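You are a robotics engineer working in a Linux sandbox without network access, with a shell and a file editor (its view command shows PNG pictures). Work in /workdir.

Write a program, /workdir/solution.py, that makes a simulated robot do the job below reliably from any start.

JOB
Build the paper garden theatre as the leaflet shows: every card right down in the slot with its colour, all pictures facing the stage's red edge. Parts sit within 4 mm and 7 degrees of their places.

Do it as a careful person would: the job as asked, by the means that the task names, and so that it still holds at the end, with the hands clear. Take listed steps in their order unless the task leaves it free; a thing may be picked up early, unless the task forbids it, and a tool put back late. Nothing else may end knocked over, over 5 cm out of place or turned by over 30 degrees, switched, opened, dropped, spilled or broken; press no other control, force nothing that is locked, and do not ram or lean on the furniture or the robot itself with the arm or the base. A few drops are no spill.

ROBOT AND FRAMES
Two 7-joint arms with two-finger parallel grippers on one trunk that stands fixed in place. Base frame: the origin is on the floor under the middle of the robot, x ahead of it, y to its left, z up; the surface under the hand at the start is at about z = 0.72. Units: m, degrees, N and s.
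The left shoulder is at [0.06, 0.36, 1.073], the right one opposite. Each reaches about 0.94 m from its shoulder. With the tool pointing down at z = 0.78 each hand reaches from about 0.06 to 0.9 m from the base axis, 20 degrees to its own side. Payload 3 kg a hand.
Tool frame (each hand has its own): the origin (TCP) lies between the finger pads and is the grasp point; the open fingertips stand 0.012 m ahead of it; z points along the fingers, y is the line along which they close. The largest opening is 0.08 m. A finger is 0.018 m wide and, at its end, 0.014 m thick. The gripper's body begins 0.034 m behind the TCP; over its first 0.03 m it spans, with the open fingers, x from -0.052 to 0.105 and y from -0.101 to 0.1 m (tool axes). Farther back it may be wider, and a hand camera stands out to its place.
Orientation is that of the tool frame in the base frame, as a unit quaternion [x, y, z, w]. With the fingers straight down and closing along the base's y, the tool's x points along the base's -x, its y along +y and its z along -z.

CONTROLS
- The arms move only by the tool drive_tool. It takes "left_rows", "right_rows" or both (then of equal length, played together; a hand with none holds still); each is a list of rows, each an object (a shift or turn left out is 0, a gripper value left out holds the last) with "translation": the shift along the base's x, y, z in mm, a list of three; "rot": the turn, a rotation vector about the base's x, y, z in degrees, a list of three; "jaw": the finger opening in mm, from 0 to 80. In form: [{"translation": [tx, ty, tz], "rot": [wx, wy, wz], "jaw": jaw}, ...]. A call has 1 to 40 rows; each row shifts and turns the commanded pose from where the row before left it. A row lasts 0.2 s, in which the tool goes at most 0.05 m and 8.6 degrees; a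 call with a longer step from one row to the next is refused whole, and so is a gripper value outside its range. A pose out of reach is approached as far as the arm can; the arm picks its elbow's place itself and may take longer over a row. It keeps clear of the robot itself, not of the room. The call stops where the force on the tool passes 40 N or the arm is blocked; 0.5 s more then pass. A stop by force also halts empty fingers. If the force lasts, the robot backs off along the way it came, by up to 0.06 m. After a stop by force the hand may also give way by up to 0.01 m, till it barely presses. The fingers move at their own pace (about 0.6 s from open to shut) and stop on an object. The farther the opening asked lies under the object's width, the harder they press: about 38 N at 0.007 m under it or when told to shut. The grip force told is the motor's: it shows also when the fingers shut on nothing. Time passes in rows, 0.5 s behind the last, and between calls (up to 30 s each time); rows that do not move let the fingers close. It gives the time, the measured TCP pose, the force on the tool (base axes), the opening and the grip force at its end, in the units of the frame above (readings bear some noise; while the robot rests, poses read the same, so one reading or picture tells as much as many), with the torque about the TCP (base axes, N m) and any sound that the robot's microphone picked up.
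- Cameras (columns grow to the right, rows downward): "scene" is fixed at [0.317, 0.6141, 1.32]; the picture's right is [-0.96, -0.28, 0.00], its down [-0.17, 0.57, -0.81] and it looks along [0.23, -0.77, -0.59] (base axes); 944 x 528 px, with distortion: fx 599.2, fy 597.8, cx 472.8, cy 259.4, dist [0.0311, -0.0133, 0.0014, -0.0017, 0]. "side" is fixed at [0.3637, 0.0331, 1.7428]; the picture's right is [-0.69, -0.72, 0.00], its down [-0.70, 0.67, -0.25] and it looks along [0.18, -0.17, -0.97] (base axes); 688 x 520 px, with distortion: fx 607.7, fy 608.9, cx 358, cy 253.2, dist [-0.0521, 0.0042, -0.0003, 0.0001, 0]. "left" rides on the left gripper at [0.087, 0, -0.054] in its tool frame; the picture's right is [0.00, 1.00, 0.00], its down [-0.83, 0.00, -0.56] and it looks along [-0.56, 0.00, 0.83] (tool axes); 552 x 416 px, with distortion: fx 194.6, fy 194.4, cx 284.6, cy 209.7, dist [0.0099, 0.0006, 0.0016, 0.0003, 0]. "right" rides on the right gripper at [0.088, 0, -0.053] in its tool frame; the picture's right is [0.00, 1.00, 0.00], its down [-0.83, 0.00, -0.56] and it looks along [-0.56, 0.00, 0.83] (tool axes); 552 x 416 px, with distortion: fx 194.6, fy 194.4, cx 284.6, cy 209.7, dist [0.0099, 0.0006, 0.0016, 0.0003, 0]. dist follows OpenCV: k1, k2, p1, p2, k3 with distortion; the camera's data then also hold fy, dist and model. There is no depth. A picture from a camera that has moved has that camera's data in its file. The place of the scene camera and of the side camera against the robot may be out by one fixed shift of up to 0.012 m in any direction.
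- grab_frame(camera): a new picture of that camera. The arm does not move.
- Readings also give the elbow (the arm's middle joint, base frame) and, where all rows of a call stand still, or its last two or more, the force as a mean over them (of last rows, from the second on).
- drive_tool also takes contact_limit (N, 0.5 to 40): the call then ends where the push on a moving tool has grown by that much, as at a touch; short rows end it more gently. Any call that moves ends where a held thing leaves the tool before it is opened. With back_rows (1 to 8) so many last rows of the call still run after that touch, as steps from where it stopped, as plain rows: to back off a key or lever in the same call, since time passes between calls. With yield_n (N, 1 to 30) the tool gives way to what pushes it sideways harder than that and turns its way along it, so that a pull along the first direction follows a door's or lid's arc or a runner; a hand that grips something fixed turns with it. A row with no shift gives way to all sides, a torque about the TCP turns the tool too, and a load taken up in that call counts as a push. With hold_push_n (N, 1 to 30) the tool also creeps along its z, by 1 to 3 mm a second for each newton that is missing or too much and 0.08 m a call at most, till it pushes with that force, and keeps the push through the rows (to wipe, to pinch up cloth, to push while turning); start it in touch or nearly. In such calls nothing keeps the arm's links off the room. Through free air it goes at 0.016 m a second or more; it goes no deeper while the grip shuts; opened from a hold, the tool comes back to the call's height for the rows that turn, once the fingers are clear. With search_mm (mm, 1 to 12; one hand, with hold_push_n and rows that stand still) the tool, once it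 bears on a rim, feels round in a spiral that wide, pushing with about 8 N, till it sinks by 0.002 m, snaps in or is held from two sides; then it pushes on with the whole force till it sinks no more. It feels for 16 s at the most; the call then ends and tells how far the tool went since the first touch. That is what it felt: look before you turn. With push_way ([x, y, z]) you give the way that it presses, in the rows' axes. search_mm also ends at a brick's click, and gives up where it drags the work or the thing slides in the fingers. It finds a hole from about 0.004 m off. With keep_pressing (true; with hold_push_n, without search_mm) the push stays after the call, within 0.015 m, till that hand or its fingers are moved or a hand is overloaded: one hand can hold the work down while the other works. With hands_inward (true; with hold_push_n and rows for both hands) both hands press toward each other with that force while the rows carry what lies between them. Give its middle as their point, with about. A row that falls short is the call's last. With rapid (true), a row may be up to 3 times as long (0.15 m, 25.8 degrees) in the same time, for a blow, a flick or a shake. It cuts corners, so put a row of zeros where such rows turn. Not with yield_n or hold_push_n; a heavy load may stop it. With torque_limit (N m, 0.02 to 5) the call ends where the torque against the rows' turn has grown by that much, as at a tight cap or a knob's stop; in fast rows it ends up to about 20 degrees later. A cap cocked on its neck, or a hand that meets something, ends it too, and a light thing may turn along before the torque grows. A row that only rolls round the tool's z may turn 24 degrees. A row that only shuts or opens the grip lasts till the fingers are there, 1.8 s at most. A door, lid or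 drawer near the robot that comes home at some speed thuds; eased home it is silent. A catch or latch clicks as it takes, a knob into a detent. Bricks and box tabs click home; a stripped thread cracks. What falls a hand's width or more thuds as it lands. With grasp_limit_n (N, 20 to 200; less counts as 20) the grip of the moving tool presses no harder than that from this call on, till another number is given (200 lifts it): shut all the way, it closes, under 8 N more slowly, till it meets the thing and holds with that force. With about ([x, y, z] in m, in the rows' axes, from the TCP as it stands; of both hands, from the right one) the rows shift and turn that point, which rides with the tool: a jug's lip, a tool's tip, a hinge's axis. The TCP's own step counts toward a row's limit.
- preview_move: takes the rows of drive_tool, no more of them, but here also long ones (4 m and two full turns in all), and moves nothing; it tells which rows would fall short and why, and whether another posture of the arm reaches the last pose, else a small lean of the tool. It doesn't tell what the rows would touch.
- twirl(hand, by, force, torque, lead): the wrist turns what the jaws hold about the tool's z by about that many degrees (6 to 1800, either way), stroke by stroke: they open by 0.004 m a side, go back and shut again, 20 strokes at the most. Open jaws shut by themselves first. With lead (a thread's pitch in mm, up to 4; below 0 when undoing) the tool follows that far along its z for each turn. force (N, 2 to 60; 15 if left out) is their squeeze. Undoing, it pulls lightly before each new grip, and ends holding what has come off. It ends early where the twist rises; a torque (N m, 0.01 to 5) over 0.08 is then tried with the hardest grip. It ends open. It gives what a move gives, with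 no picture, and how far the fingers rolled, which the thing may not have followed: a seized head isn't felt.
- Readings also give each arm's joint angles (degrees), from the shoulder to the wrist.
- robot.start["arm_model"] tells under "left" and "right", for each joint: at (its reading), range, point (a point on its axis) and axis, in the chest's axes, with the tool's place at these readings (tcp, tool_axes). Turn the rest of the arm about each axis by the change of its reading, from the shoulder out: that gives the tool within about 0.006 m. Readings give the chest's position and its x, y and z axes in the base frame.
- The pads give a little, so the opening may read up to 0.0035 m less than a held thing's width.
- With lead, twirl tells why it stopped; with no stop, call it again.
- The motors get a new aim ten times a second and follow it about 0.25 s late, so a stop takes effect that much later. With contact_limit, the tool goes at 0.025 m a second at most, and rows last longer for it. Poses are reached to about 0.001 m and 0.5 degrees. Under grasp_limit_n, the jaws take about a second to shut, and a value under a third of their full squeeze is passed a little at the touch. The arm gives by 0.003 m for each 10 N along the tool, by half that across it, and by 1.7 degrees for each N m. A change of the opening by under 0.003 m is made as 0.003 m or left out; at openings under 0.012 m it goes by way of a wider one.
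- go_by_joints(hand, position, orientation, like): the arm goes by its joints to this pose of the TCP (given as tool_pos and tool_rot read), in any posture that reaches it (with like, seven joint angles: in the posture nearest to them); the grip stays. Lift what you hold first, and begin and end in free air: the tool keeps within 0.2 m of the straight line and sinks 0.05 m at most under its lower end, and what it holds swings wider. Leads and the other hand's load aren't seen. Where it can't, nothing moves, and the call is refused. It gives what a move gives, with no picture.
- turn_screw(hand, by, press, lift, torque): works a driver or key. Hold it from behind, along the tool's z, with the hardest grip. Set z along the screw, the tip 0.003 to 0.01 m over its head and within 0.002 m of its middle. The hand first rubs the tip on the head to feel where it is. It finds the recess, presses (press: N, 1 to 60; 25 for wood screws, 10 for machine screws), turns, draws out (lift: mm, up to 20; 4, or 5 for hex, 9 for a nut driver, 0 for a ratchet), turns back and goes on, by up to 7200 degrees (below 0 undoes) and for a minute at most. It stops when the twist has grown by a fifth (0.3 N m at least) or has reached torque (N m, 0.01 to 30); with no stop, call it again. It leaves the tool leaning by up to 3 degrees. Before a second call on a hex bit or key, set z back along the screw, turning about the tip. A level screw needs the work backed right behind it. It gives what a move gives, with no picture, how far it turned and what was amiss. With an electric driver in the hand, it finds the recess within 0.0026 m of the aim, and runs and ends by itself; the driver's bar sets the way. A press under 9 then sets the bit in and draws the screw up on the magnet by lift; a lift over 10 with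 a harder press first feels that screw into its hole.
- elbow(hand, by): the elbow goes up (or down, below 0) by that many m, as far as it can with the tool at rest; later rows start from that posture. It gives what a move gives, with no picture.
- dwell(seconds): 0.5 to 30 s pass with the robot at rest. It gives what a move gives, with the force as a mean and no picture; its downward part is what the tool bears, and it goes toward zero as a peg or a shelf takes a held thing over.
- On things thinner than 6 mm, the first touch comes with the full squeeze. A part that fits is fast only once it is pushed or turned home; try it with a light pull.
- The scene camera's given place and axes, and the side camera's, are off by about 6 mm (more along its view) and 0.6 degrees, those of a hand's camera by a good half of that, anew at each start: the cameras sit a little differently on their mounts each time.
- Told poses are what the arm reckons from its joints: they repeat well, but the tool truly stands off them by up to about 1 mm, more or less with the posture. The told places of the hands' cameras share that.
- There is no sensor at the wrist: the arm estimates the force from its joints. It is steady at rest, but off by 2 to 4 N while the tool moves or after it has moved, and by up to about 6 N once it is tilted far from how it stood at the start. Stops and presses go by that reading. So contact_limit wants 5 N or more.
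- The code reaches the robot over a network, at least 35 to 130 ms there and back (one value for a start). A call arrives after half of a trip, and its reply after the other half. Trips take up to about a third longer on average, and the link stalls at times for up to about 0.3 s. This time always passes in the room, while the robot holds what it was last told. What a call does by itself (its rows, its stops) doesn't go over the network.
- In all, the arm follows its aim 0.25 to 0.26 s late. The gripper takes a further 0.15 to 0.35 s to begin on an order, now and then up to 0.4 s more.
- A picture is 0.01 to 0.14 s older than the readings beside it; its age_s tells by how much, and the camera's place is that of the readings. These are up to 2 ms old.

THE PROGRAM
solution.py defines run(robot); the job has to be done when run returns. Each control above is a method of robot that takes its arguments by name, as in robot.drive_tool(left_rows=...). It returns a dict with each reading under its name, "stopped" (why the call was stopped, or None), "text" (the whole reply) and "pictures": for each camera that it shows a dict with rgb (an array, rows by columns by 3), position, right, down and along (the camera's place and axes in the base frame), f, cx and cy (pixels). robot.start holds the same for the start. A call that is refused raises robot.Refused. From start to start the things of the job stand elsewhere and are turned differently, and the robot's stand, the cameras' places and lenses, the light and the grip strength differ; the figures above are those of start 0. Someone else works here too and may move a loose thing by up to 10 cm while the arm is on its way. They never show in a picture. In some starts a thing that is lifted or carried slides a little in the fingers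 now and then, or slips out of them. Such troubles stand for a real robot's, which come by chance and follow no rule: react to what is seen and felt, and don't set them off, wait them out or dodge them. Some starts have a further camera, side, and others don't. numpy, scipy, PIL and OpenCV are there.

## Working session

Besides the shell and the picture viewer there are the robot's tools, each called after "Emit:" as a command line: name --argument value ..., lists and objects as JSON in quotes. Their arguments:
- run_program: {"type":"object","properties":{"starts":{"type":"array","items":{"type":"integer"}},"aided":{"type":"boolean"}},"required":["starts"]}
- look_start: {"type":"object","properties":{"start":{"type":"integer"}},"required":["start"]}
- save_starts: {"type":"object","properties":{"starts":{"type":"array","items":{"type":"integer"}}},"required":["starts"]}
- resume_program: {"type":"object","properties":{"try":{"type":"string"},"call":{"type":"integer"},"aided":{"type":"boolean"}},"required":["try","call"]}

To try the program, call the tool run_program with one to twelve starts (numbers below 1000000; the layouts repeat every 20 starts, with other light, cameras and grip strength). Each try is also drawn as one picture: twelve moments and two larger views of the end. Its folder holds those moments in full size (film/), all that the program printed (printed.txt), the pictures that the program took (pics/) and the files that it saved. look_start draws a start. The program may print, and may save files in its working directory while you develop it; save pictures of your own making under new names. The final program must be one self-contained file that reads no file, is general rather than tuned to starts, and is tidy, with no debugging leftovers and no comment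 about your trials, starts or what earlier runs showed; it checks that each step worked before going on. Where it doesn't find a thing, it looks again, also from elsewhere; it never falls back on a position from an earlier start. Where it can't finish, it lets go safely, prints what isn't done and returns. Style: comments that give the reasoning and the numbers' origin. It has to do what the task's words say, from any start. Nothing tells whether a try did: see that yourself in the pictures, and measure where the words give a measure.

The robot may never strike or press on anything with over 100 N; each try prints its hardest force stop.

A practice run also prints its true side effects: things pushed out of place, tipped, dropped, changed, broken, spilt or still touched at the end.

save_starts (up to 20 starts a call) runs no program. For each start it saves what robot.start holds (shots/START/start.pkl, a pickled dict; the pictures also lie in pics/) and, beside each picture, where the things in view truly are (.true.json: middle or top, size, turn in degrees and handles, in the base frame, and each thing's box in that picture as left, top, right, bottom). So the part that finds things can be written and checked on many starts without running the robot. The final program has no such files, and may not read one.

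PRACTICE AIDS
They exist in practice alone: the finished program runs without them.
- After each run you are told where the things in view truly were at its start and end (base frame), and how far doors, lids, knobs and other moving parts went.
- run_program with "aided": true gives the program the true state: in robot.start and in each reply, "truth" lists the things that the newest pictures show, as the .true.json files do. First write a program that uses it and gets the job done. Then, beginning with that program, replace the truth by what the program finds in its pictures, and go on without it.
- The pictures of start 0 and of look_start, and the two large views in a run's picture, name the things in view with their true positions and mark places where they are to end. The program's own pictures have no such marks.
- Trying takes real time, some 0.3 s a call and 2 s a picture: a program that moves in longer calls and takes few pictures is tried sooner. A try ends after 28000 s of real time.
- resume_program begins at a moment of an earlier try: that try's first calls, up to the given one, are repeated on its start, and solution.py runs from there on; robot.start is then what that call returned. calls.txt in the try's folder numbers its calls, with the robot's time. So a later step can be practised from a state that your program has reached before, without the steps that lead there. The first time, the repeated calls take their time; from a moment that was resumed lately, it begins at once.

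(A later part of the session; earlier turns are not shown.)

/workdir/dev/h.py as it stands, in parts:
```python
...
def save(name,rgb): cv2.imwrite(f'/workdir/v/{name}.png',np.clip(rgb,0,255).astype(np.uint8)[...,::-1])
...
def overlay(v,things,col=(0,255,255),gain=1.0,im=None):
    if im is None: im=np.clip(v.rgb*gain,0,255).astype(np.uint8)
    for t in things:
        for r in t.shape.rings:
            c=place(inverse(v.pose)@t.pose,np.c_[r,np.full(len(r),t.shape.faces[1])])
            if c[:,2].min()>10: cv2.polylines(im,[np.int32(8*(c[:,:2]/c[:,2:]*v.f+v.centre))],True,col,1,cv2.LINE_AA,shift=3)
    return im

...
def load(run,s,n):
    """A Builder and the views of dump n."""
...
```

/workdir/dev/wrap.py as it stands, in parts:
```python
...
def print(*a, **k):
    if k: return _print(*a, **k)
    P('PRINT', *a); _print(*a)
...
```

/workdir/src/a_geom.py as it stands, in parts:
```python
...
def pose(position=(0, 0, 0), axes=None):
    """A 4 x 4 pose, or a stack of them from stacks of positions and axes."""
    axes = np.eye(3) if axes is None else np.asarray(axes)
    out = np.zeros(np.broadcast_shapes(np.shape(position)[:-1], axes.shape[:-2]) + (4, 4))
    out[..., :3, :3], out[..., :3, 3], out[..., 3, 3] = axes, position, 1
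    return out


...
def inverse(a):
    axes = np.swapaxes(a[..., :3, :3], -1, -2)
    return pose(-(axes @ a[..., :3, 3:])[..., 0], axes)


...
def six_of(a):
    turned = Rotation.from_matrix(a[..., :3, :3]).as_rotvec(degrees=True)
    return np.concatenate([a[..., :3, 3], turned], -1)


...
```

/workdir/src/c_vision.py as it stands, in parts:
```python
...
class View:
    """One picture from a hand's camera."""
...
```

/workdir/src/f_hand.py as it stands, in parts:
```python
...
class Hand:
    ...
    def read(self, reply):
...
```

```bash
cd /workdir; cat src/h_route.py src/i_job.py
```

```text
# ---------------------------------------------------------------------------
# Which hand takes a part how
# ---------------------------------------------------------------------------

STANDOFF = 55.0   # from here the fingers come straight in
LIFT = 25.0       # enough to be out of any slot

# One hand's hold on a part. 'tip' is by how much the part is tipped as it is taken,
# 'meeting' where the other hand presents it, if it comes from there.
Hold = namedtuple("Hold", "hand grip width tip meeting")


def crowding(air):
    """What it costs to have only so many mm of room."""
    return np.where(air < 2.2, np.inf, np.maximum(5.5 - air, 0) / 4)


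class Site:
    """What each grip costs one hand where a part is taken or set."""

    def __init__(self, hand, part, where, grips, things, seating):
        # Out at arm's length a standing card may be tipped in the play of its slot.
        most = 9 if part.shape.span < 100 else 4.5
        self.all_tips = most * np.array([0, 1 / 3, -1 / 3, 2 / 3, -2 / 3, 1, -1])
        tools = (where @ tipped(self.all_tips))[:, None] @ grips.poses
        costs = (np.maximum(hand.strain(tools), hand.strain(shift(z=2 * LIFT) @ tools))
                 + 2 * np.abs(self.all_tips)[:, None] / most)
        costs[1:, (grips.widths > CARD) | (where[2, 1] < 0.95)] = np.inf
        choice = costs.argmin(0), np.arange(len(grips.poses))
        self.tools, self.costs, self.tips = tools[choice], costs[choice], self.all_tips[choice[0]]
        self.widths, self.things, self.seating = grips.widths, things, seating
        self.known = np.full(len(self.costs), np.nan)

    def crowding(self, which):
        new = which[np.isnan(self.known[which])]
        if len(new):
            # Fingertips that take a card by its edges are meant to touch what it lies on.
            tools = self.tools[new] @ shift(z=-3.0 * (self.widths[new] > CARD))
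            stages = [tools, shift(z=LIFT / 2) @ tools, shift(z=LIFT) @ tools]
            if not self.seating:
                stages += [tools @ shift(z=-STANDOFF / 2), tools @ shift(z=-STANDOFF)]
            jaws = np.tile(opening(self.widths[new]), len(stages))
            air = gaps(gripper(np.concatenate(stages), jaws), self.things, 7.0)
            self.known[new] = crowding(air.reshape(len(stages), -1).min(0))
        return self.known[which]


class Route:
    """The holds that bring a part from where it is to its seat: one if that can be, else
    with one or two hand-overs, as for a card that lies flat and is first taken by its edges."""

    def __init__(self, crew, part, grips):
        self.room, self.part, self.grips = crew.room, part, grips
        self.things = crew.room.kit(part) + crew.room.furniture
        self.picks, self.seats = ({hand: Site(hand, part, where, grips, self.things, seating) for hand in crew.hands}
                                  for where, seating in ((part.pose, False), (crew.room.seat_of(part), True)))
        self.by_faces = np.where(grips.widths > CARD, np.inf, grips.costs)
        self.holds, self.tip = self.direct() or self.handed_over()

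    def hold(self, hand, index, meeting=None):
        tip = self.picks[hand].tips[index] if meeting is None else 0.0
        return Hold(hand, self.grips.poses[index], self.grips.widths[index], tip, meeting)

    def direct(self):
        options = []
        for hand, pick in self.picks.items():
            seat = self.seats[hand]
            best, total = cheapest(self.by_faces + pick.costs + seat.costs,
                                   lambda i: pick.crowding(i) + seat.crowding(i))
            options += [(cost, [self.hold(hand, i)], seat.tips[i]) for i, cost in zip(best, total)]
        return min(options, key=lambda option: option[0])[1:] if options else None

    def varied(self, costs, extra, count):
        """The cheapest grips that clearly differ from each other, with their totals."""
        costs, poses = costs.copy(), self.grips.poses
        for _ in range(count):
            best, total = cheapest(costs, extra)
            if not len(best):
                return
            yield best[0], total[0]
            costs[(distance_between(poses, poses[best[0]]) < self.part.shape.span / 8)
                  & (angle_between(poses, poses[best[0]]) < 25)] = np.inf

    def sharing(self, hold, which):
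        """What it costs to take these grips while the other hand has its hold."""
        poses, giver = self.grips.poses[which], opening(hold.width)
        takers = gripper(np.concatenate([poses, poses @ shift(z=-20)]), opening(CARD))
        air = gaps(takers, gripper(hold.grip, giver) + gripper(hold.grip @ shift(z=-20), giver), 10.0)
        return crowding(air.reshape(2, -1).min(0) - 3)

    def meeting(self, hold, grip):
        """Where the two hands can meet with ease, over the free front of the board, each
        pointing toward the other; with what that costs."""
        right, left = (hold.grip, grip)[::-hold.hand.side]
        across = unit(right[:3, 2] - left[:3, 2])
        down = unit(right[:3, 2] + left[:3, 2] + 0.01 * np.cross(across, right[:3, 1] + 0.1 * right[:3, 0]))
        frame = pose((right[:3, 3] + left[:3, 3]) / 2, np.c_[np.cross(down, across), across, -down])
        y, z, yaw, roll, pitch = grid([0, -50, 50], [130, 170, 210], [0, -25, 25], [0, -20, 20],
                                      np.arange(0, 360, 20)).T
        poses = (pose(place(self.room.stage.pose, np.c_[0 * y - 125, y, z]))
                 @ turn(z=yaw) @ turn(x=roll) @ turn(y=pitch) @ inverse(frame))
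        costs = z / 300 + sum(np.maximum(hand.strain(poses @ g), hand.strain(poses @ g @ shift(z=-STANDOFF)))
                              for hand, g in ((hold.hand, hold.grip), (hold.hand.other, grip)))

        def cramped(i):
            movers = gripper(poses[i] @ hold.grip, 80) + gripper(poses[i] @ grip, 80)
            movers.append(Thing("load", self.part.shape, where=poses[i]))
            return np.where(gaps(movers, self.things) < 25, np.inf, 0)

        best, total = cheapest(costs, cramped)
        return (poses[best[0]], total[0]) if len(best) else (None, np.inf)

    def onward(self, hold, total, last):
        """Holds in which the other hand can take over, and then seat the part if it is the last."""
        hand, seat = hold.hand.other, self.seats[hold.hand.other]
        # Fingers that point the same way can't both be there.
        costs = np.where(self.grips.poses[:, :3, 2] @ hold.grip[:3, 2] > 0.3, np.inf, self.by_faces)
        extra = lambda i: self.sharing(hold, i) + (seat.crowding(i) if last else 0)
        for index, cost in self.varied(costs + (seat.costs if last else 0), extra, 3 if last else 6):
            meeting, strain = self.meeting(hold, self.grips.poses[index])
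            if meeting is not None:
                yield self.hold(hand, index, meeting), total + cost + strain / 2, seat.tips[index]

    def handed_over(self):
        firsts = [(self.hold(hand, index), cost) for hand, pick in self.picks.items()
                  for index, cost in self.varied(self.grips.costs + pick.costs, pick.crowding, 6)]
        firsts.sort(key=lambda first: first[1])
        options = [(total, [first, last], tip) for first, cost in firsts
                   for last, total, tip in self.onward(first, cost, True)]
        for first, cost in firsts:
            if not options:
                options = [(total, [first, middle, last], tip)
                           for middle, more, _ in self.onward(first, cost, False)
                           for last, total, tip in self.onward(middle, more, True)]
        if not options:
            raise Trouble(f"there is no way to get the {self.part.name} from where it is into its slot")
        return min(options, key=lambda option: option[0])[1:]


# ---------------------------------------------------------------------------
# The job
# ---------------------------------------------------------------------------

TRIES = 8   # for each part


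class Builder(Crew):

    def __init__(self, robot):
        super().__init__(robot)
        self.grips = {}

    def route(self, part):
        if part not in self.grips:
            self.grips[part] = Grips(*map(np.concatenate, zip(face_grips(part.shape), edge_grips(part.shape))))
        return Route(self, part, self.grips[part])

    def update(self, part, views):
        """Measure a part again; if it isn't where it was, it counts as lost."""
        part.last, part.pose = part.pose, self.measure(part, views, part.pose)
        if part.pose is None:
            raise Trouble(f"the {part.name} is not where it was")

    def update_held(self, giver, views):
        """Measure a part in one hand from the other's views."""
        where = self.measure(giver.part, views, giver.part.pose)
        if where is None:
            raise Trouble(f"the {giver.part.name} doesn't show in the {giver.name} hand")
        giver.part.pose, giver.grip = where, inverse(where) @ giver.tool

    def take(self, part, hold, views):
        """Grip a part where it rests, or where the other hand holds it, and get it clear."""
        hand, giver = hold.hand, hold.hand.other
        aim = lambda: part.pose @ tipped(hold.tip) @ hold.grip
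        self.travel(hand, aim() @ shift(z=-STANDOFF))
        # One more view from right before the grip makes up for changes since the others.
        views = views + [hand.view()]
        if giver.part:
            self.update_held(giver, views)
        else:
            self.update(part, views)
        goal, by_edges = aim(), hold.width > CARD
        hand.move(goal @ shift(z=-STANDOFF + 5), jaw=opening(hold.width), still=2)
        try:
            touched = hand.feel(goal @ shift(z=-6))
            if not touched and by_edges:
                # Down to what it lies on, then back by as much as the arm gave at the touch.
                if hand.feel(goal @ shift(z=3), limit=5.0, pace=1.0):
                    hand.move(hand.tool @ shift(z=-1.5), still=2)
            elif touched or hand.feel(goal):
                raise Trouble(f"the fingers met something on their way to the {part.name}")
            hand.shut(hold.width)
            if abs(hand.jaw - hold.width) > (6 if by_edges else 1.5):
                raise Trouble(f"the grip on the {part.name} is {hand.jaw:.1f} mm wide, not {hold.width:.1f}")
        except Trouble:
            self.let_go(hand, hold.width, goal @ shift(z=-STANDOFF))
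            raise
        # The pads square the card up to them; what is left is its shift and turn between them.
        hand.grip = hold.grip @ step(six_of(inverse(goal) @ hand.tool) * (1, 0, 1, 0, 1, 0))
        hand.width = hold.width
        if giver.part:
            giver.part, hand.part = None, part
            self.let_go(giver, giver.width, giver.tool @ shift(z=-STANDOFF - 20))
            self.park(giver)
        else:
            hand.part = part
            self.lift(hand)

    def lift(self, hand):
        """Draw a part up. If it jams in its holder, the loose board comes along."""
        start, before = hand.tool, hand.force[2]
        hand.move(shift(z=LIFT + 2) @ start, pace=3.0)
        # The joints' friction reads 2 to 4 N against the last move, so end going down, as
        # before the grip. One end of the board weighs 7 N.
        hand.move(shift(z=LIFT) @ start, still=2)
        if hand.force[2] > before - 5:
            return
        # Set the board down again. A touch on the way shows that the part was free after all.
        if self.sink(hand, start, (12, 0)) > 5:
            hand.move(shift(z=LIFT) @ start, pace=3.0)
            return
        name = hand.part.name
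        self.let_go(hand, hand.width, start @ shift(z=-STANDOFF))
        raise Trouble(f"the {name} sticks")

    def let_go(self, hand, width, away):
        hand.part = None
        hand.drive([{"jaw": min(max(opening(width), hand.jaw + 8), 80)}, {}])
        hand.move(away, pace=12.0)
        if hand.jaw > opening(CARD) + 3:
            hand.set_jaw(opening(CARD))

    def correct_grip(self, hand):
        """See from the other hand how a part sits in this one, against the stage."""
        part, stage = hand.part, self.room.stage.pose
        try:
            views = self.look(hand.other, part, part.pose, hand.other.tool)
        finally:
            self.park(hand.other)
        tool = hand.tool
        if self.register(views):
            seen = self.measure(part, views, tool @ inverse(hand.grip))
            change = stage @ inverse(self.room.stage.pose)
            self.room.set_stage(stage)
            if seen is not None:
                slid = six_of(inverse(hand.grip) @ inverse(change @ seen) @ tool)
                hand.grip = hand.grip @ step(slid * (1, 0, 1, 0, 1, 0))

    def sink(self, hand, aim, heights):
        """Lower a part over its place, mending the sideways error at each height on the
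        way. Tells how far above its place it ends."""
        for height in heights:
            if hand.feel(shift(z=height) @ aim):
                break
        return hand.tool[2, 3] - aim[2, 3]

    def seat(self, hand, tip):
        """Set the held part into its slot and let go of it."""
        part, entry = hand.part, hand.part.entry
        aim = lambda: self.room.seat_of(part) @ tipped(tip) @ hand.grip
        self.travel(hand, shift(z=entry + 16) @ aim())
        if not self.register([hand.view()]):
            raise Trouble("the stage is not where it was")
        # A tipped card would jam when it leans by more than the slot's play; it drops
        # the rest of the way. A tab is in after 4 mm, a notch only in its second half.
        lowest = max(1.0, entry - 1 / np.tan(np.radians(abs(tip) + 0.1)))
        inside = max(9.0 if entry == TAB else 5.0, lowest + 1)
        # The slots take a card from 1 mm off across and 2 mm off along.
        for count, (along, across) in enumerate(((0, 0), (0, 0), (0, 1.2), (0, -1.2), (2.5, 0), (-2.5, 0),
                                                 (5, 0), (-5, 0), (2.5, 1.2), (-2.5, -1.2))):
            if count == 1 and part.shape.span > 100:
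                self.correct_grip(hand)
            goal = pose(self.room.seat_of(part)[:3, :3] @ (along, 0, across)) @ aim()
            if self.sink(hand, goal, (entry + 9, entry + 5, entry + 2, entry - 3, lowest)) < inside:
                self.let_go(hand, CARD, shift(z=STANDOFF - 10) @ hand.tool)
                part.pose = self.room.seat_of(part)
                return
            hand.move(shift(z=entry + 14) @ goal, pace=6.0)
        raise Trouble(f"the {part.name} doesn't go into its slot")

    def set_down(self, hand):
        """Put a held part back where it was taken, or gently onto the board's free front."""
        part = hand.part
        tools = [part.last @ hand.grip]
        for y in (0, -50, 50):
            for tool in (self.room.seat_of(part) @ hand.grip, hand.tool):
                spot = place(self.room.stage.pose, (-150, y, -STAGE_HEIGHT))
                card = place(tool @ inverse(hand.grip), part.shape.skin)
                tools.append(pose(spot - np.r_[card[:, :2].mean(0), card[:, 2].min()]) @ tool)
        for tool in tools:
            above = shift(z=LIFT) @ tool
            if np.isfinite(hand.strain(above)) and self.air(hand, above[None])[0] > 3:
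                self.travel(hand, above)
                self.sink(hand, tool, (15, 8, -2))
                self.let_go(hand, hand.width, hand.tool @ shift(z=-STANDOFF))
                return

    def install(self, part):
        """Bring one part home, and see that it is."""
        if part.pose is None:
            self.hunt(part)
        hand, route = None, self.route(part)
        # What a look shows may call for another grip, or for the other hand and its own look.
        for _ in range(2):
            first = route.holds[0]
            if first.hand is not hand:
                hand = first.hand
                self.park(hand.other)
                views = self.look(hand, part, part.pose, part.pose @ first.grip)
                self.update(part, views)
                if self.room.is_home(part):
                    part.pose = self.room.seat_of(part)
                    return
                if distance_between(part.pose, part.last) > 3 or angle_between(part.pose, part.last) > 3:
                    route = self.route(part)
        self.take(part, route.holds[0], views)
        for hold in route.holds[1:]:
            giver, hand = hold.hand.other, hold.hand
            self.travel(giver, hold.meeting @ giver.grip)
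            views = self.look(hand, part, part.pose, part.pose @ hold.grip)
            self.update_held(giver, views)
            self.take(part, hold, views)
        self.seat(hand, route.tip)
        self.update(part, self.look(hand, part, part.pose, hand.tool))
        if not self.room.is_home(part):
            off, _, turned = self.room.misplacement(part)
            raise Trouble(f"the {part.name} is {off:.1f} mm and {turned:.1f} degrees off")
        part.pose = self.room.seat_of(part)

    def recover(self):
        """Get both hands empty, so that the next try starts afresh."""
        for hand in self.hands:
            try:
                if hand.part:
                    self.set_down(hand)
            except Trouble as trouble:
                print(trouble)
            if not hand.part and hand.jaw < opening(CARD) - 3:
                hand.move(shift(z=LIFT) @ hand.tool, pace=12.0)
                hand.set_jaw(opening(CARD))

    def build(self):
        """Install the first part that isn't home, until all are or one has had its tries."""
        tries = dict.fromkeys(self.room.parts, 0)
        while True:
            part = next((part for part in self.room.parts if not self.room.is_home(part)), None)
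            if part is None or tries[part] == TRIES:
                return
            tries[part] += 1
            try:
                self.install(part)
            except Trouble as trouble:
                print(f"{trouble}; looking again")
                self.recover()


def run(robot):
    builder = Builder(robot)
    try:
        builder.survey()
        builder.build()
        for hand in builder.hands:
            builder.park(hand)
    except Trouble as trouble:
        print(trouble)
    left = [part.name for part in builder.room.parts if not builder.room.is_home(part)]
    print("Not done: " + ", ".join(left) if left else "The theatre is built.")
```

```bash
cd /workdir; cat dev/wrap.py dev/drop.py dev/salt.py dev/dig.py dev/h.py dev/ed.py
```

```text
# ===== development wrapper =====
import pickle, time, traceback
np.set_printoptions(precision=1, suppress=True, linewidth=220)
LOG = open('log.txt', 'w'); T0 = time.time(); G = {'n': 0, 'truth': [], 'clock': 0, 'calls': 0, 'pics': 0}
def P(*a): print(f"[{G['calls']} {G['clock']:.0f}s {time.time()-T0:.0f}r]", *a, file=LOG, flush=True)
_print = print
def print(*a, **k):
    if k: return _print(*a, **k)
    P('PRINT', *a); _print(*a)
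class Spy:
    def __init__(s, r): s.r = r; s.start = r.start; s.Refused = r.Refused
    def __getattr__(s, n):
        def call(**k):
            if n == 'drive_tool': inject(s, k)
            r = getattr(s.r, n)(**k); G['calls'] += 1; G['clock'] = r.get('clock', G['clock'])
            if r.get('truth'): G['truth'] = r['truth']
            if r.get('stopped') or r.get('sound'):
                h = 'left' if 'left_rows' in k else 'right'
                P('STOP', h, (r['stopped'] or '')[:95], r.get('sound'), np.array(r[h+'_tool_pos'])*1000, r[h+'_wrist_force'], r[h+'_grip_width'])
            G['last'] = r
            return r
        return call
def inject(spy, k): pass
def truth_of(part, near):
    key = part.name.split()[-1]
    T = [t for t in G['truth'] if key in t['name']]
    if not T: return ''
    t = min(T, key=lambda t: norm(1000*np.array(t['centre'])-near))
    return f"err {near-1000*np.array(t['centre'])} true yaw {t['yaw']} tilt {t['tilt']} z {t['foot_top_z']}"
def around(cls, name, after):
    f = getattr(cls, name)
    def g(self, *a, **k):
        out = f(self, *a, **k); after(self, out, *a, **k); return out
    setattr(cls, name, g)
def dump(self, tag, views, **more):
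    G['n'] += 1
    pickle.dump(dict(views=[v.dev for v in views], poses=[v.pose for v in views], stage=self.room.stage.pose,
        parts={p.name: p.pose for p in self.room.parts}, holders=[(np.r_[f.shape.low, f.shape.high], f.pose) for f in self.room.fittings[1:]], truth=G['truth'], **more), open(f"m{G['n']:03d}_{tag}.pkl", 'wb'))
    return G['n']
def a_view(self, v):
    p = dict(G['last']['pictures'][self.name]); G['pics'] += 1
    cv2.imwrite(f"p{G['pics']:03d}.png", p.pop('rgb')[..., ::-1])
    v.dev = dict(n=G['pics'], cam=p, hand=self.name, tool=self.tool, jaw=self.jaw, white=self.white, other=(self.other.tool, self.other.jaw))
around(Hand, 'view', a_view)
def a_measure(self, out, part, views, guess):
    w = guess if out is None else out
    e, c, vis = rate(part.shape, w[None], views); n = dump(self, 'measure', views, part=part.name, guess=guess, out=out)
    P('  measure', n, part.name, 'NONE' if out is None else six_of(inverse(guess) @ out), f'e{e[0]:.2f} c{c[0]:.2f} v{vis[0]:.2f}', [round(float(merit(part.shape, w[None], [v])[0]), 2) for v in views], truth_of(part, place(w, part.shape.middle)))
around(Crew, 'measure', a_measure)
def a_register(self, out, views):
    s = self.room.stage; n = dump(self, 'register', views)
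    P('  register', n, out, np.round(six_of(s.pose), 2).tolist(), f'e{rate(s.shape, s.pose[None], views)[0][0]:.2f}')
around(Crew, 'register', a_register)
around(Crew, 'find_stage', lambda self, out: P('stage', six_of(self.room.stage.pose)))
around(Crew, 'calibrate', lambda self, out, hand, views: P('calib', dump(self, 'calib', views), hand.name, len(views), np.round(six_of(inverse(views[0].told_mount) @ hand.mount), 2).tolist(), np.round(six_of(self.room.stage.pose), 2).tolist(), np.round(hand.white, 2).tolist()))
around(Crew, 'find_standing', lambda self, out, group, views: P('standing', dump(self, 'standing', views), len(views), [(p.name[:5], None if p.pose is None else (inverse(self.room.stage.pose) @ p.pose)[:2, 3].round().tolist()) for p in group]))
around(Builder, 'route', lambda self, r, part: P('route', part.name, ' > '.join(f"{h.hand.name}({h.grip[0,3]:.0f},{h.grip[1,3]:.0f}) z{h.grip[:3,2]} w{h.width:.0f} t{h.tip:.0f}" for h in r.holds), f'T{r.tip:.0f}'))
around(Builder, 'take', lambda self, out, part, hold, views: P('  took', part.name, f'jaw {hold.hand.jaw:.1f}', six_of(inverse(hold.grip) @ hold.hand.grip), G['last'][hold.hand.name+'_joint angles'], truth_of(part, place(part.pose, part.shape.middle))))
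_lift = Builder.lift
def a_lift(self, hand):
    f = hand.force
    try: _lift(self, hand)
    finally: P('  lift', f, hand.force)
Builder.lift = a_lift
around(Builder, 'sink', lambda self, out, hand, aim, heights: P('  sink', f'{out:.1f}', (hand.tool-aim)[:2, 3], G['last'][hand.name+'_wrist_force'], truth_of(hand.part, place(hand.part.pose, hand.part.shape.middle))))
around(Builder, 'install', lambda self, out, part: P('HOME', part.name))
_order = Hand.order
def a_order(self, control, **k):
    before = self.elbow
    out = _order(self, control, **k)
    if 'by' in k: P('  elbow', self.name, before, self.elbow, G['last'][self.name+'_joint angles'])
    return out
Hand.order = a_order
_run = run
def run(robot):
    try: _run(Spy(robot))
    except Exception:
        P(traceback.format_exc()); _print(traceback.format_exc()[-600:])
    import resource; P('END', resource.getrusage(0).ru_maxrss // 1024, 'MB', round(time.process_time()), 'cpu')

# ===== injected drops (development only) =====
DROP_P = 0.25
def inject(spy, k):
    B = G.get('B')
    if not B: return
    if 'dice' not in G: G['dice'] = np.random.default_rng(int(spy.start['pictures']['scene']['rgb'][::7, ::7].sum()) + SALT); G['plan'] = {}
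    dice = G['dice']
    for h in B.hands:
        rows = k.get(h.name + '_rows')
        if not rows or not h.part or h.width > CARD or 'contact_limit' in k: continue
        run = np.cumsum([norm(np.array(r.get('translation', [0, 0, 0]))) for r in rows])
        if h.part.name not in G['plan']: G['plan'][h.part.name] = dice.uniform(30, 300) if dice.random() < DROP_P else 1e9
        left = G['plan'][h.part.name]; G['plan'][h.part.name] -= run[-1]
        if left < run[-1]:
            i = max(int(np.searchsorted(run, left)) - 2, 0); G['plan'][h.part.name] = 1e9
            spy.r.drive_tool(**{h.name + '_rows': rows[:i] + [dict(rows[i], jaw=9)] + rows[i + 1:i + 4]}); G['calls'] += 1
            k[h.name + '_rows'] = [{'jaw': 0}]; P('INJECT', h.part.name)
_init = Builder.__init__
def a_init(self, robot): _init(self, robot); G['B'] = self
Builder.__init__ = a_init
def dev_build(self):
    for part in self.room.parts:
        for n in range(4):
            if self.room.is_home(part): break
            try: self.install(part)
            except Trouble as trouble:
                P('TROUBLE', trouble); self.recover()
                if 'no way to get' in str(trouble) or 'not to be found' in str(trouble): break
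        if not self.room.is_home(part):
            P('GIVEUP', part.name); part.last = None
Builder.build = dev_build
SALT = 0
import re,sys,glob
run=int(sys.argv[1])
for d in ([f'/workdir/runs/{run:03d}_start{s}' for s in sys.argv[2:]] or sorted(glob.glob(f'/workdir/runs/{run:03d}_*'))):
    print('==',d[-10:]); cur=[]; bad=False
    for l in open(d+'/log.txt'):
        m=re.match(r'\[(\d+) \d+s \d+r\]\s+(.*)',l)
        if not m: print(l.rstrip()[:150]); continue
        c,t=m[1],m[2]
        if t.startswith('route'):
            hs=re.findall(r'(left|right)\(.*?w(\d+)',t); cur.append('R'+'>'.join(h[0]+w for h,w in hs))
        elif t.startswith('measure'):
            q=re.match(r'measure (\d+) .*?(NONE|\]) e.*err \[(.*?)\].*tilt (\d+)',t)
            if q:
                e=max(abs(float(x)) for x in q[3].split())
                if q[2]=='NONE' or e>2.5: cur.append(f"m{q[1]}{'N' if q[2]=='NONE' else ''}:{e:.0f}")
                elif q[4]!='0' and not any(x==f't{q[4]}' for x in cur): cur.append(f't{q[4]}')
        elif t.startswith(('TROUBLE','PRINT')):
            t=re.sub(r'TROUBLE |PRINT |the | from where.*|; looking again| on their way.*','',t); cur.append(f'@{c}<{t}>'); bad=True
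        elif t.startswith('INJECT'): cur.append('INJ')
        elif t.startswith('took'): cur.append('took')
        elif t.startswith('sink'): cur.append('s'+t.split()[1].split('.')[0])
        elif t.startswith('STOP') and 'changed by' not in t: cur.append(f'@{c}STOP:'+('block' if 'blocked' in t else 'slip' if 'left the' in t else 'force' if 'passed' in t else t[30:70])); bad=True
        elif t.startswith('register') and 'False' in t: cur.append('noreg')
        elif t.startswith(('HOME','GIVEUP')):
            if bad or len(cur)>5: print(' ',t,':',re.sub(r'<[a-z ]+ slipped out of \w+ hand>','<slip>',' '.join(cur))[:420])
            cur=[]; bad=False
        elif t.startswith('END'): print(' ',t,' '.join(cur)[:200])
import sys,pickle,time,os,glob
for f in sorted(glob.glob('/workdir/src/[a-z]_*.py')): exec(compile(open(f).read(),f,'exec'))
np.set_printoptions(precision=2,suppress=True,linewidth=200)
def save(name,rgb): cv2.imwrite(f'/workdir/v/{name}.png',np.clip(rgb,0,255).astype(np.uint8)[...,::-1])
def L(run,s,n): return pickle.load(open(f'/workdir/runs/{run:03d}_start{s}/{n}.pkl','rb'))
OFF={0:(0,0),1:(150,100),13:(150,100),2:(100,-100),3:(150,-50),4:(50,50),10:(50,50),5:(50,0),19:(50,0),6:(50,-50),7:(-50,0),8:(-50,-50),16:(-50,-50),9:(50,-100),11:(0,100),12:(0,100),14:(-50,100),15:(0,-100),17:(0,50),18:(150,50)}
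def true_stage(s): o=OFF[s%20]; return shift(610+o[0],-120+o[1],743)
HOME={'bird':(-70,-208),'tree':(5,-140),'butterfly':(-70,-276),'lupin':(-145,-344),'tulip':(-145,-208),'daisy':(-145,-276),'watering can':(-70,-344),'toadstool':(-70,-140),'rose':(-145,-140),'gate':(5,-208),'backdrop':(82,200),'green arch':(-92,200),'yellow arch':(24,200),'purple arch':(-150,200),'pink arch':(-34,200),'right comb':(-30,315),'left comb':(-30,360),'sign':(75,-290)}
def home(n,S): return S@shift(*HOME[n],-17)@(turn(z=90) if 'comb' in n else np.eye(4))@UPRIGHT
def V(run,s,n,h,M=None,things=()):
    p=L(run,s,n); hp=p[h+'_hand']; T=pose(1000*np.array(hp[0]),Rotation.from_quat(hp[1]).as_matrix())
    v=View(p,T); v.jaw=hp[2]*1000
    if M is not None: v.pose=v.anchor@M[0]; v.white=M[1]
    return v.cover(gripper(T,v.jaw)[:-1]+list(things))
_VI=View.__init__
def _vi(s,picture,tool):
    _VI(s,picture,tool); s.picture=picture
View.__init__=_vi
def _rgb(s):
    p=s.picture; f,cx,cy=p['f'],p['cx'],p['cy']
    maps=cv2.initUndistortRectifyMap(np.array([[f,0,cx],[0,p.get('fy',f),cy],[0,0,1]]),np.array(p['dist'],float),None,np.array([[2*f,0,2*cx],[0,2*f,2*cy],[0,0,1]]),s.size.tolist(),cv2.CV_32FC1)
    return cv2.remap(np.ascontiguousarray(p['rgb']),*maps,cv2.INTER_CUBIC)
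View.rgb=property(_rgb)
def overlay(v,things,col=(0,255,255),gain=1.0,im=None):
    if im is None: im=np.clip(v.rgb*gain,0,255).astype(np.uint8)
    for t in things:
        for r in t.shape.rings:
            c=place(inverse(v.pose)@t.pose,np.c_[r,np.full(len(r),t.shape.faces[1])])
            if c[:,2].min()>10: cv2.polylines(im,[np.int32(8*(c[:,:2]/c[:,2:]*v.f+v.centre))],True,col,1,cv2.LINE_AA,shift=3)
    return im

import glob as _g
def load(run,s,n):
    """A Builder and the views of dump n."""
    d=f'/workdir/runs/{run:03d}_start{s}/'; D=pickle.load(open(_g.glob(d+f'm{n:03d}_*.pkl')[0],'rb'))
    class R: start=pickle.load(open('/workdir/shots/0/start.pkl','rb'))
    B=Builder(R); B.room.set_stage(D['stage'])
    for p in B.room.parts: p.pose=D['parts'][p.name]
    for half,w in D['holders']: B.room.fittings.append(Thing('holder',(Block(-half,half,0,HOLDER,-8,8) if np.ndim(half)==0 else Block(half[0],half[2],half[1],half[3],-8,8)),where=w))
    views=[]
    for q,w in zip(D['views'],D['poses']):
        v=View(dict(q['cam'],rgb=cv2.imread(d+f"p{q['n']:03d}.png")[...,::-1]),q['tool']); v.pose=w; v.white=q['white']; v.fixed=gripper(q['tool'],q['jaw'])[:-1]+gripper(*q['other']); v.n=q['n']; views.append(v)
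    part=next((p for p in B.room.parts if p.name==D.get('part')),None)
    return B,views,part,D
def crops(views,things,centre,half=200,gain=1.3):
    out=[]
    for v in views:
        c=place(inverse(v.pose),centre); px=np.int32(np.clip(c[:2]/c[2]*v.f+v.centre,half,v.size-half))
        out.append(overlay(v,things,gain=gain)[px[1]-half:px[1]+half,px[0]-half:px[0]+half])
    return np.hstack(out)
def ed(f,*pairs):
    p='/workdir/src/'+f if '/' not in f else '/workdir/'+f; s=open(p).read()
    for a,b in zip(pairs[::2],pairs[1::2]):
        assert s.count(a)==1,(f,s.count(a),a)
        s=s.replace(a,b)
    open(p,'w').write(s)
```

```bash
cd /workdir; python3 dev/dig.py 17 14 1 3; grep -n -B8 -A10 "doesn't get there" runs/017_start14/log.txt | cut -c1-260 | head -40
```

```text
== 17_start14
  GIVEUP bird : Rr3 took INJ @124<slip> m14:179 Rr3>l3 m15N:179 @145<bird is not where it was> m16:246 @162<there is no way to get bird>
  GIVEUP lupin : Rr3 @224<right hand doesn't get there> Rr3 m25N:53 @230<lupin is not where it was> m26N:162 m27N:150 @264<right hand has no free way> m28:227 @295<there is no way to get lupin>
  GIVEUP tulip : Rr3 @304STOP:force @304<right hand was stopped on its way> Rr3 @305STOP:force @305<right hand was stopped on its way> Rr3 @307STOP:force @307<right hand was stopped on its way> Rr3 @308STOP:force @308<right hand was stopped on its way>
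  GIVEUP daisy : Rl3 m29N:615 @317<daisy is not where it was> m30:468 @336<there is no way to get daisy>
  GIVEUP watering can : Rr3 m31N:53 @348<watering can is not where it was> m32N:208 m33N:199 m34N:200 m35N:152 m36N:220 m37N:218 m38N:212 m39:148 @437<there is no way to get watering can>
  GIVEUP toadstool : Rr3 m40N:40 @443<toadstool is not where it was> m41:156 Rr3>l3 m42:156 Rr3>l3>r3 m43:154 @477<grip on toadstool is 0.0 mm wide, not 3.0> Rr3>l3>r3 m44:163 @482<there is no way to get toadstool>
  GIVEUP rose : Rr3 m45N:39 @486<rose is not where it was> m46N:156 m47:152 Rr3 m48N:152 @515<rose is not where it was> m49:110 Rr3>l3 m50:114 Rl3>r3 m51:117 @549<there is no way to get rose>
  GIVEUP gate : @549<there is no way to get gate>
  GIVEUP backdrop : Rl3 Rl3 took noreg @573<stage is not where it was> s-0 Rl3 took noreg @600<stage is not where it was> s-0 Rl3 took noreg @627<stage is not where it was> @630STOP:force @630<left hand was stopped on its way> Rl3 m61:30 Rl3 m62:21 @648<slip>
  GIVEUP green arch : Rl3 Rl3 took noreg @666<stage is not where it was> s11 Rl3 Rl3 took noreg @692<stage is not where it was> s0 Rl3 took noreg @719<stage is not where it was> s12 Rl3 m72N:30 @732<green arch is not where it was>
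  GIVEUP yellow arch : Rl3 t2 Rl3 @749<grip on yellow arch is 10.7 mm wide, not 3.0> Rl3 m75:5 Rl3 m76:5 @764<grip on yellow arch is 9.0 mm wide, not 3.0> Rl3 m77:5 Rl3 m78:8 @779<grip on yellow arch is 6.3 mm wide, not 3.0> Rl3 m79:4 Rl3 m80:5 @794<grip on yellow arch is 6.3 mm wide, not 3.0>
  GIVEUP purple arch : Rl3 t2 Rr3 @818<grip on purple arch is 8.8 mm wide, not 3.0> Rr3 @833<grip on purple arch is 9.7 mm wide, not 3.0> Rr3 @848<grip on purple arch is 9.2 mm wide, not 3.0> Rr3 Rr3 @863<grip on purple arch is 9.2 mm wide, not 3.0>
  GIVEUP pink arch : Rl3 m90:6 Rl3 t2 @881<grip on pink arch is 6.9 mm wide, not 3.0> Rl3 @896<grip on pink arch is 7.1 mm wide, not 3.0> Rl3 @911<grip on pink arch is 6.7 mm wide, not 3.0> Rl3 Rl3 @926<grip on pink arch is 6.1 mm wide, not 3.0>
  GIVEUP right comb : Rl3 m98:44 Rl3 m99:44 @943<fingers met something> Rl3 m100:44 m101:44 @958<fingers met something> Rl3 m102:44 m103:44 @973<fingers met something> Rl3 m104:44 m105:44 @988<fingers met something>
  GIVEUP left comb : Rl3 m106:14 Rl3 took noreg @1008<stage is not where it was> @1012STOP:force s10 Rl3 Rl3 @1029<fingers met something> Rl3 @1044<fingers met something> Rl3 @1059<fingers met something>
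  GIVEUP sign : Rr3 Rr3 @1076<grip on sign is 0.0 mm wide, not 3.0> Rr3 @1082<sign is not where it was> Rr3 Rr3 @1114<fingers met something> Rr3 Rr3 @1126<fingers met something>
  END 510 MB 671 cpu @1128<Not done: bird, lupin, tulip, daisy, watering can, toadstool, rose, gate, backdrop, green arch, yellow arch, purple arch, pink arch, right comb, left comb, sign>
== 017_start1
  GIVEUP watering can : Rr3 took INJ @295<slip> m35:203 Rr3 m36:206 Rr3 m37:206 s1 @331<watering can sticks> Rr3 m38:205 m39:205 s1 @349<watering can sticks> Rr3 m40:206 m41:205 s1 @367<watering can sticks>
  GIVEUP gate : Rr3 took INJ @446<slip> m52:110 @464<there is no way to get gate>
  GIVEUP green arch : Rl3 took s11 @530<right hand doesn't get there> s11 Rr3 t6 Rr3 took @558STOP:slip @558<slip> m62:27 Rl3 m63:26 m64:27 @591<grip on green arch is 9.9 mm wide, not 3.0> Rl3 m65N:27 @596<green arch is not where it was>
  HOME pink arch : Rl3 took INJ @683<slip> Rl3 took s0
  GIVEUP right comb : Rl3 m81:45 m82:45 took INJ @757<slip> m83:20 @773<there is no way to get right comb>
  GIVEUP left comb : @773<there is no way to get left comb>
  GIVEUP sign : Rr3 Rr3 s3 @793<sign sticks> Rr3 Rr3 took s0 @823<sign is 2.1 mm and 25.1 degrees off> Rr3 Rr3 @837<grip on sign is 0.0 mm wide, not 3.0> Rr3 Rl3 @848<sign is not where it was>
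  END 488 MB 279 cpu @852<Not done: watering can, gate, green arch, right comb, left comb, sign>
== 017_start3
  GIVEUP daisy : Rr3 took INJ @267<slip> m31:106 Rr3>l3>r3 m32N:106 @289<daisy is not where it was> m33:108 @308<there is no way to get daisy>
  GIVEUP toadstool : Rr3 took INJ @362<slip> m40N:109 m41N:107 m42N:136 m43N:132 m44N:119 m45N:97 m46N:54 m47N:97 m48N:60 m49:167 @459<there is no way to get toadstool>
  GIVEUP gate : Rr3 took INJ @508<slip> m56:153 Rr3>l3>r3 m57:156 @531<there is no way to get gate>
  GIVEUP backdrop : Rr3 @546<fingers met something> Rr3 @560<fingers met something> Rr3 @574<fingers met something> Rr3 @588<fingers met something>
  HOME right comb : Rr3 m82:46 m83:46 took s2 m85:371
  GIVEUP left comb : Rl3 took INJ @767<slip> t118 @783<there is no way to get left comb>
  GIVEUP sign : Rr3 Rr3 s2 @803<sign sticks> Rr3 Rr3 took s1 @834<sign is 18.6 mm and 17.3 degrees off> Rr3 took s1 @864<sign is 14.7 mm and 11.8 degrees off> Rr3 Rr3 took s1 @892<sign is 12.7 mm and 10.2 degrees off>
  END 421 MB 392 cpu @894<Not done: daisy, toadstool, gate, backdrop, left comb, sign>
40-[197 399s 539r]   measure 22 butterfly [ 0.  0.  0. -0. -0. -0.] e0.67 c0.47 v0.94 [0.6, 1.03, 0.5] err [-0.2  0.1 -0.2] true yaw -90.0 tilt 0 z [0.726, 0.787]
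41-[204 413s 558r]   lift [ 1.3 -0.7  0.7] [0.7 0.1 0.4]
42-[204 413s 558r]   took butterfly jaw 2.9 [ 0.6  0.  -0.3  0.  -0.2  0. ] [36.2, 17.7, -23.1, 147.9, 24.4, 16.8, -99.2] err [-0.2  0.1 -1.2] true yaw -90.0 tilt 0 z [0.751, 0.812]
43-[206 416s 568r]   register 23 True [560.32, -20.11, 742.7, -0.06, 0.06, -0.08] e0.80
44-[211 423s 588r]   sink 1.8 [-0.4  0.9] [0.6, 0.1, -0.4] err [-0.1  0.7 -0.9] true yaw -90.0 tilt 0 z [0.733, 0.793]
45-[217 430s 596r]   measure 24 butterfly [-0.6 -0.7  0.5  0.  -0.  -0. ] e0.64 c0.62 v0.93 [1.01, 0.69] err [-0.2  0.5 -0.3] true yaw -90.0 tilt 0 z [0.73, 0.791]
46-[217 430s 596r] HOME butterfly
47-[217 430s 599r] route lupin right(0,58) z[ 0. -1.  0.] w3 t-3 T0
48:[224 442s 610r] TROUBLE the right hand doesn't get there
49-[224 442s 613r] route lupin right(0,58) z[ 0. -1.  0.] w3 t-3 T0
50-[230 452s 634r]   measure 25 lupin NONE e0.11 c-0.10 v0.91 [0.13, -0.07] err [52.6 -2.2  1.2] true yaw -94.0 tilt 0 z [0.726, 0.789]
51-[230 452s 634r] TROUBLE the lupin is not where it was
52-[256 508s 682r]   measure 26 lupin NONE e0.20 c-0.61 v0.99 [0.0, 0.0, 0.0, 0.77, -0.22, -0.31] err [ -11.8 -161.8  -16.6] true yaw -94.0 tilt 0 z [0.726, 0.789]
53-[260 512s 687r]   measure 27 lupin NONE e0.28 c-0.23 v0.79 [0.0, 0.0, 0.0, 0.77, -0.12, -0.03] err [ -13.8 -149.7  -14.1] true yaw -94.0 tilt 0 z [0.726, 0.789]
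54-[264 520s 691r] TROUBLE the right hand has no free way
55-[295 589s 749r]   measure 28 lupin [ -5.6   9.2  -5.   -0.9 -40.   -0.8] e0.46 c0.13 v0.94 [0.19, 0.1, 0.41, 0.53, 0.13, 0.7] err [226.8  37.2 -16.4] true yaw -94.0 tilt 0 z [0.726, 0.789]
56-[295 589s 756r] TROUBLE there is no way to get the lupin from where it is into its slot
57-[295 589s 756r] GIVEUP lupin
58-[295 589s 757r] route tulip right(-3,55) z[ 0. -1.  0.] w3 t0 T0
```

```bash
cd /workdir; ls runs/017_start14 | grep -v '^[pm][0-9]' ; sed -n 216,226p runs/017_start14/calls.txt | cut -c1-420; ls runs/017_start14/film; python3 - <<'E'
exec(open('dev/h.py').read())
import json
for n in (24,25):
    B,views,part,D=load(17,14,n)
    for t in D['truth']:
        if any(k in t['name'] for k in ('stage','board','lupin','tulip','theat')): print(n,t['name'],t['centre'],t['yaw'])
E
```

```text
calls.txt
film
film.png
log.txt
pics
printed.txt
solution.py
216 429.8 s drive_tool
217 430.0 s grab_frame
218 434.6 s drive_tool
219 437.0 s drive_tool
220 438.2 s drive_tool
221 438.3 s grab_frame
222 440.3 s drive_tool
223 441.1 s drive_tool
224 441.9 s drive_tool
225 447.3 s drive_tool
226 448.1 s drive_tool
00_0s.png
01_60s.png
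02_110s.png
03_183s.png
04_318s.png
05_498s.png
06_794s.png
07_1052s.png
08_1336s.png
09_1560s.png
10_1923s.png
11_2357s.png
24 card tulip [0.416, -0.228, 0.757] -90.0
24 card lupin [0.416, -0.364, 0.758] -90.0
25 card tulip [0.372, -0.225, 0.757] -94.0
25 card lupin [0.362, -0.361, 0.758] -94.0
```

```bash
cd /workdir; python3 - <<'E'
exec(open('dev/h.py').read())
B,views,part,D=load(17,14,24)
print([ (v.n) for v in views])
B,views,part,D=load(17,14,25)
print([ (v.n,six_of(v.tool)) for v in views])
n=views[0].n
import glob
ims=[cv2.imread(f'runs/017_start14/p{k:03d}.png') for k in range(n-2,n+2)]
cv2.imwrite('v/a.png',np.vstack([np.hstack(ims[:2]),np.hstack(ims[2:])]))
print(n)
E
ls runs/017_start14/pics | wc -l; ls runs/017_start14/pics | sed -n 60,75p
```

```text
[69, 70]
[(72, array([ 457.5 , -286.7 ,  791.  ,  155.56,  -89.64,    0.18])), (73, array([ 389.6 , -308.5 ,  784.5 ,   81.02, -140.91,   14.69]))]
72
550
085_right.png
087_right.json
087_right.png
089_right.json
089_right.png
091_right.json
091_right.png
094_right.json
094_right.png
097_left.json
097_left.png
1009_left.json
1009_left.png
100_left.json
100_left.png
1012_left.json
```

View /workdir/v/a.png

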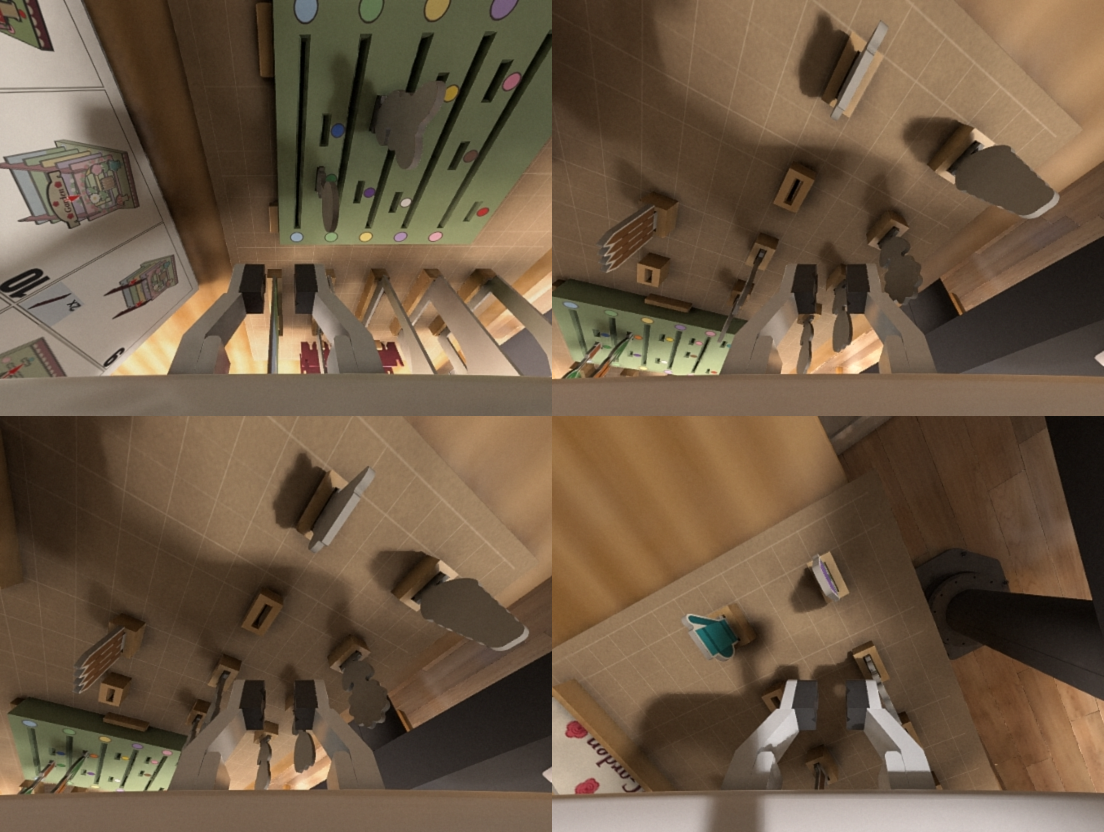

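```bash
cd /workdir; ls runs/017_start14/pics | grep -E '^2(1[4-9]|2[0-9])_' ; python3 - <<'E'
exec(open('dev/h.py').read())
import json
B,views,part,D=load(17,14,24)
mount=inverse(views[0].anchor)@views[0].pose
B2,v2,_,_=load(17,14,25)
for k in (217,221,226,230):
  try: j=json.load(open(f'runs/017_start14/pics/{k}_right.json'))
  except Exception as e: print(k,e); continue
  print(k,{a:b for a,b in j.items() if a in('position','along','right')})
E
```

```text
222_right.json
222_right.png
224_right.json
224_right.png
226_right.json
226_right.png
228_right.json
228_right.png
217 [Errno 2] No such file or directory: 'runs/017_start14/pics/217_right.json'
221 [Errno 2] No such file or directory: 'runs/017_start14/pics/221_right.json'
226 {'position': [0.5474, -0.3138, 0.8656], 'right': [-0.9999, 0.0124, 0.0009], 'along': [0.0062, 0.5588, -0.8293]}
230 [Errno 2] No such file or directory: 'runs/017_start14/pics/230_right.json'
```

```bash
cd /workdir; python3 - <<'E'
exec(open('dev/h.py').read())
import json,glob
B,views,part,D=load(17,14,24)
mount=inverse(views[0].anchor)@views[0].pose
for f in sorted(glob.glob('runs/017_start14/pics/2[23]?_right.json')):
  j=json.load(open(f)); print(f[-16:],j['position'],j['along'])
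B2,v2,_,_=load(17,14,25)
for v in views+v2: print(v.n,v.picture['position'])
print(np.array(D['stage'])[:3,3])
E
```

```text
s/222_right.json [0.6861, -0.0296, 0.8472] [-0.4028, 0.7042, -0.5848]
s/224_right.json [0.5422, -0.0572, 0.848] [-0.001, 0.5661, -0.8244]
s/226_right.json [0.5474, -0.3138, 0.8656] [0.0062, 0.5588, -0.8293]
s/228_right.json [0.4343, -0.3137, 0.8652] [0.0065, 0.559, -0.8291]
s/231_right.json [0.4903, -0.3806, 0.8819] [0.0057, 0.5632, -0.8263]
69 [ 0.52 -0.07  0.87]
70 [ 0.63 -0.06  0.87]
72 [ 0.5  -0.36  0.84]
73 [ 0.36 -0.36  0.86]
[560.32 -20.11 742.7 ]
```

```bash
cd /workdir; python3 - <<'E'
exec(open('dev/h.py').read())
import json,glob
fs=sorted(glob.glob('runs/017_start14/pics/*_right.json'),key=lambda f:int(f.split('/')[-1].split('_')[0]))
B,views,part,D=load(17,14,25)
p71=cv2.imread('runs/017_start14/p071.png')
for f in fs:
    im=cv2.imread(f[:-4]+'png')
    if im.shape==p71.shape and (im==p71).all(): j=json.load(open(f)); print(f,j['position'],j['along'])
print(views[0].picture['position'],views[0].picture['along'])
v=views[0]; 
w=View(dict(j,rgb=p71[...,::-1]),v.tool)
mount=inverse(v.anchor)@v.pose
w.pose=pose(1000*np.array(j['position']),w.anchor[:3,:3])@inverse(v.told_mount)@mount
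things=[t for t in B.room.parts if t.pose is not None]+[B.room.stage]
save('a',np.hstack([overlay(w,things),overlay(v,things)])[::,::][100:800])
E
```

```text
runs/017_start14/pics/256_right.json [0.501, -0.3604, 0.8438] [-0.2823, 0.4872, -0.8263]
[ 0.5  -0.36  0.84] [-0.28  0.48 -0.83]
```

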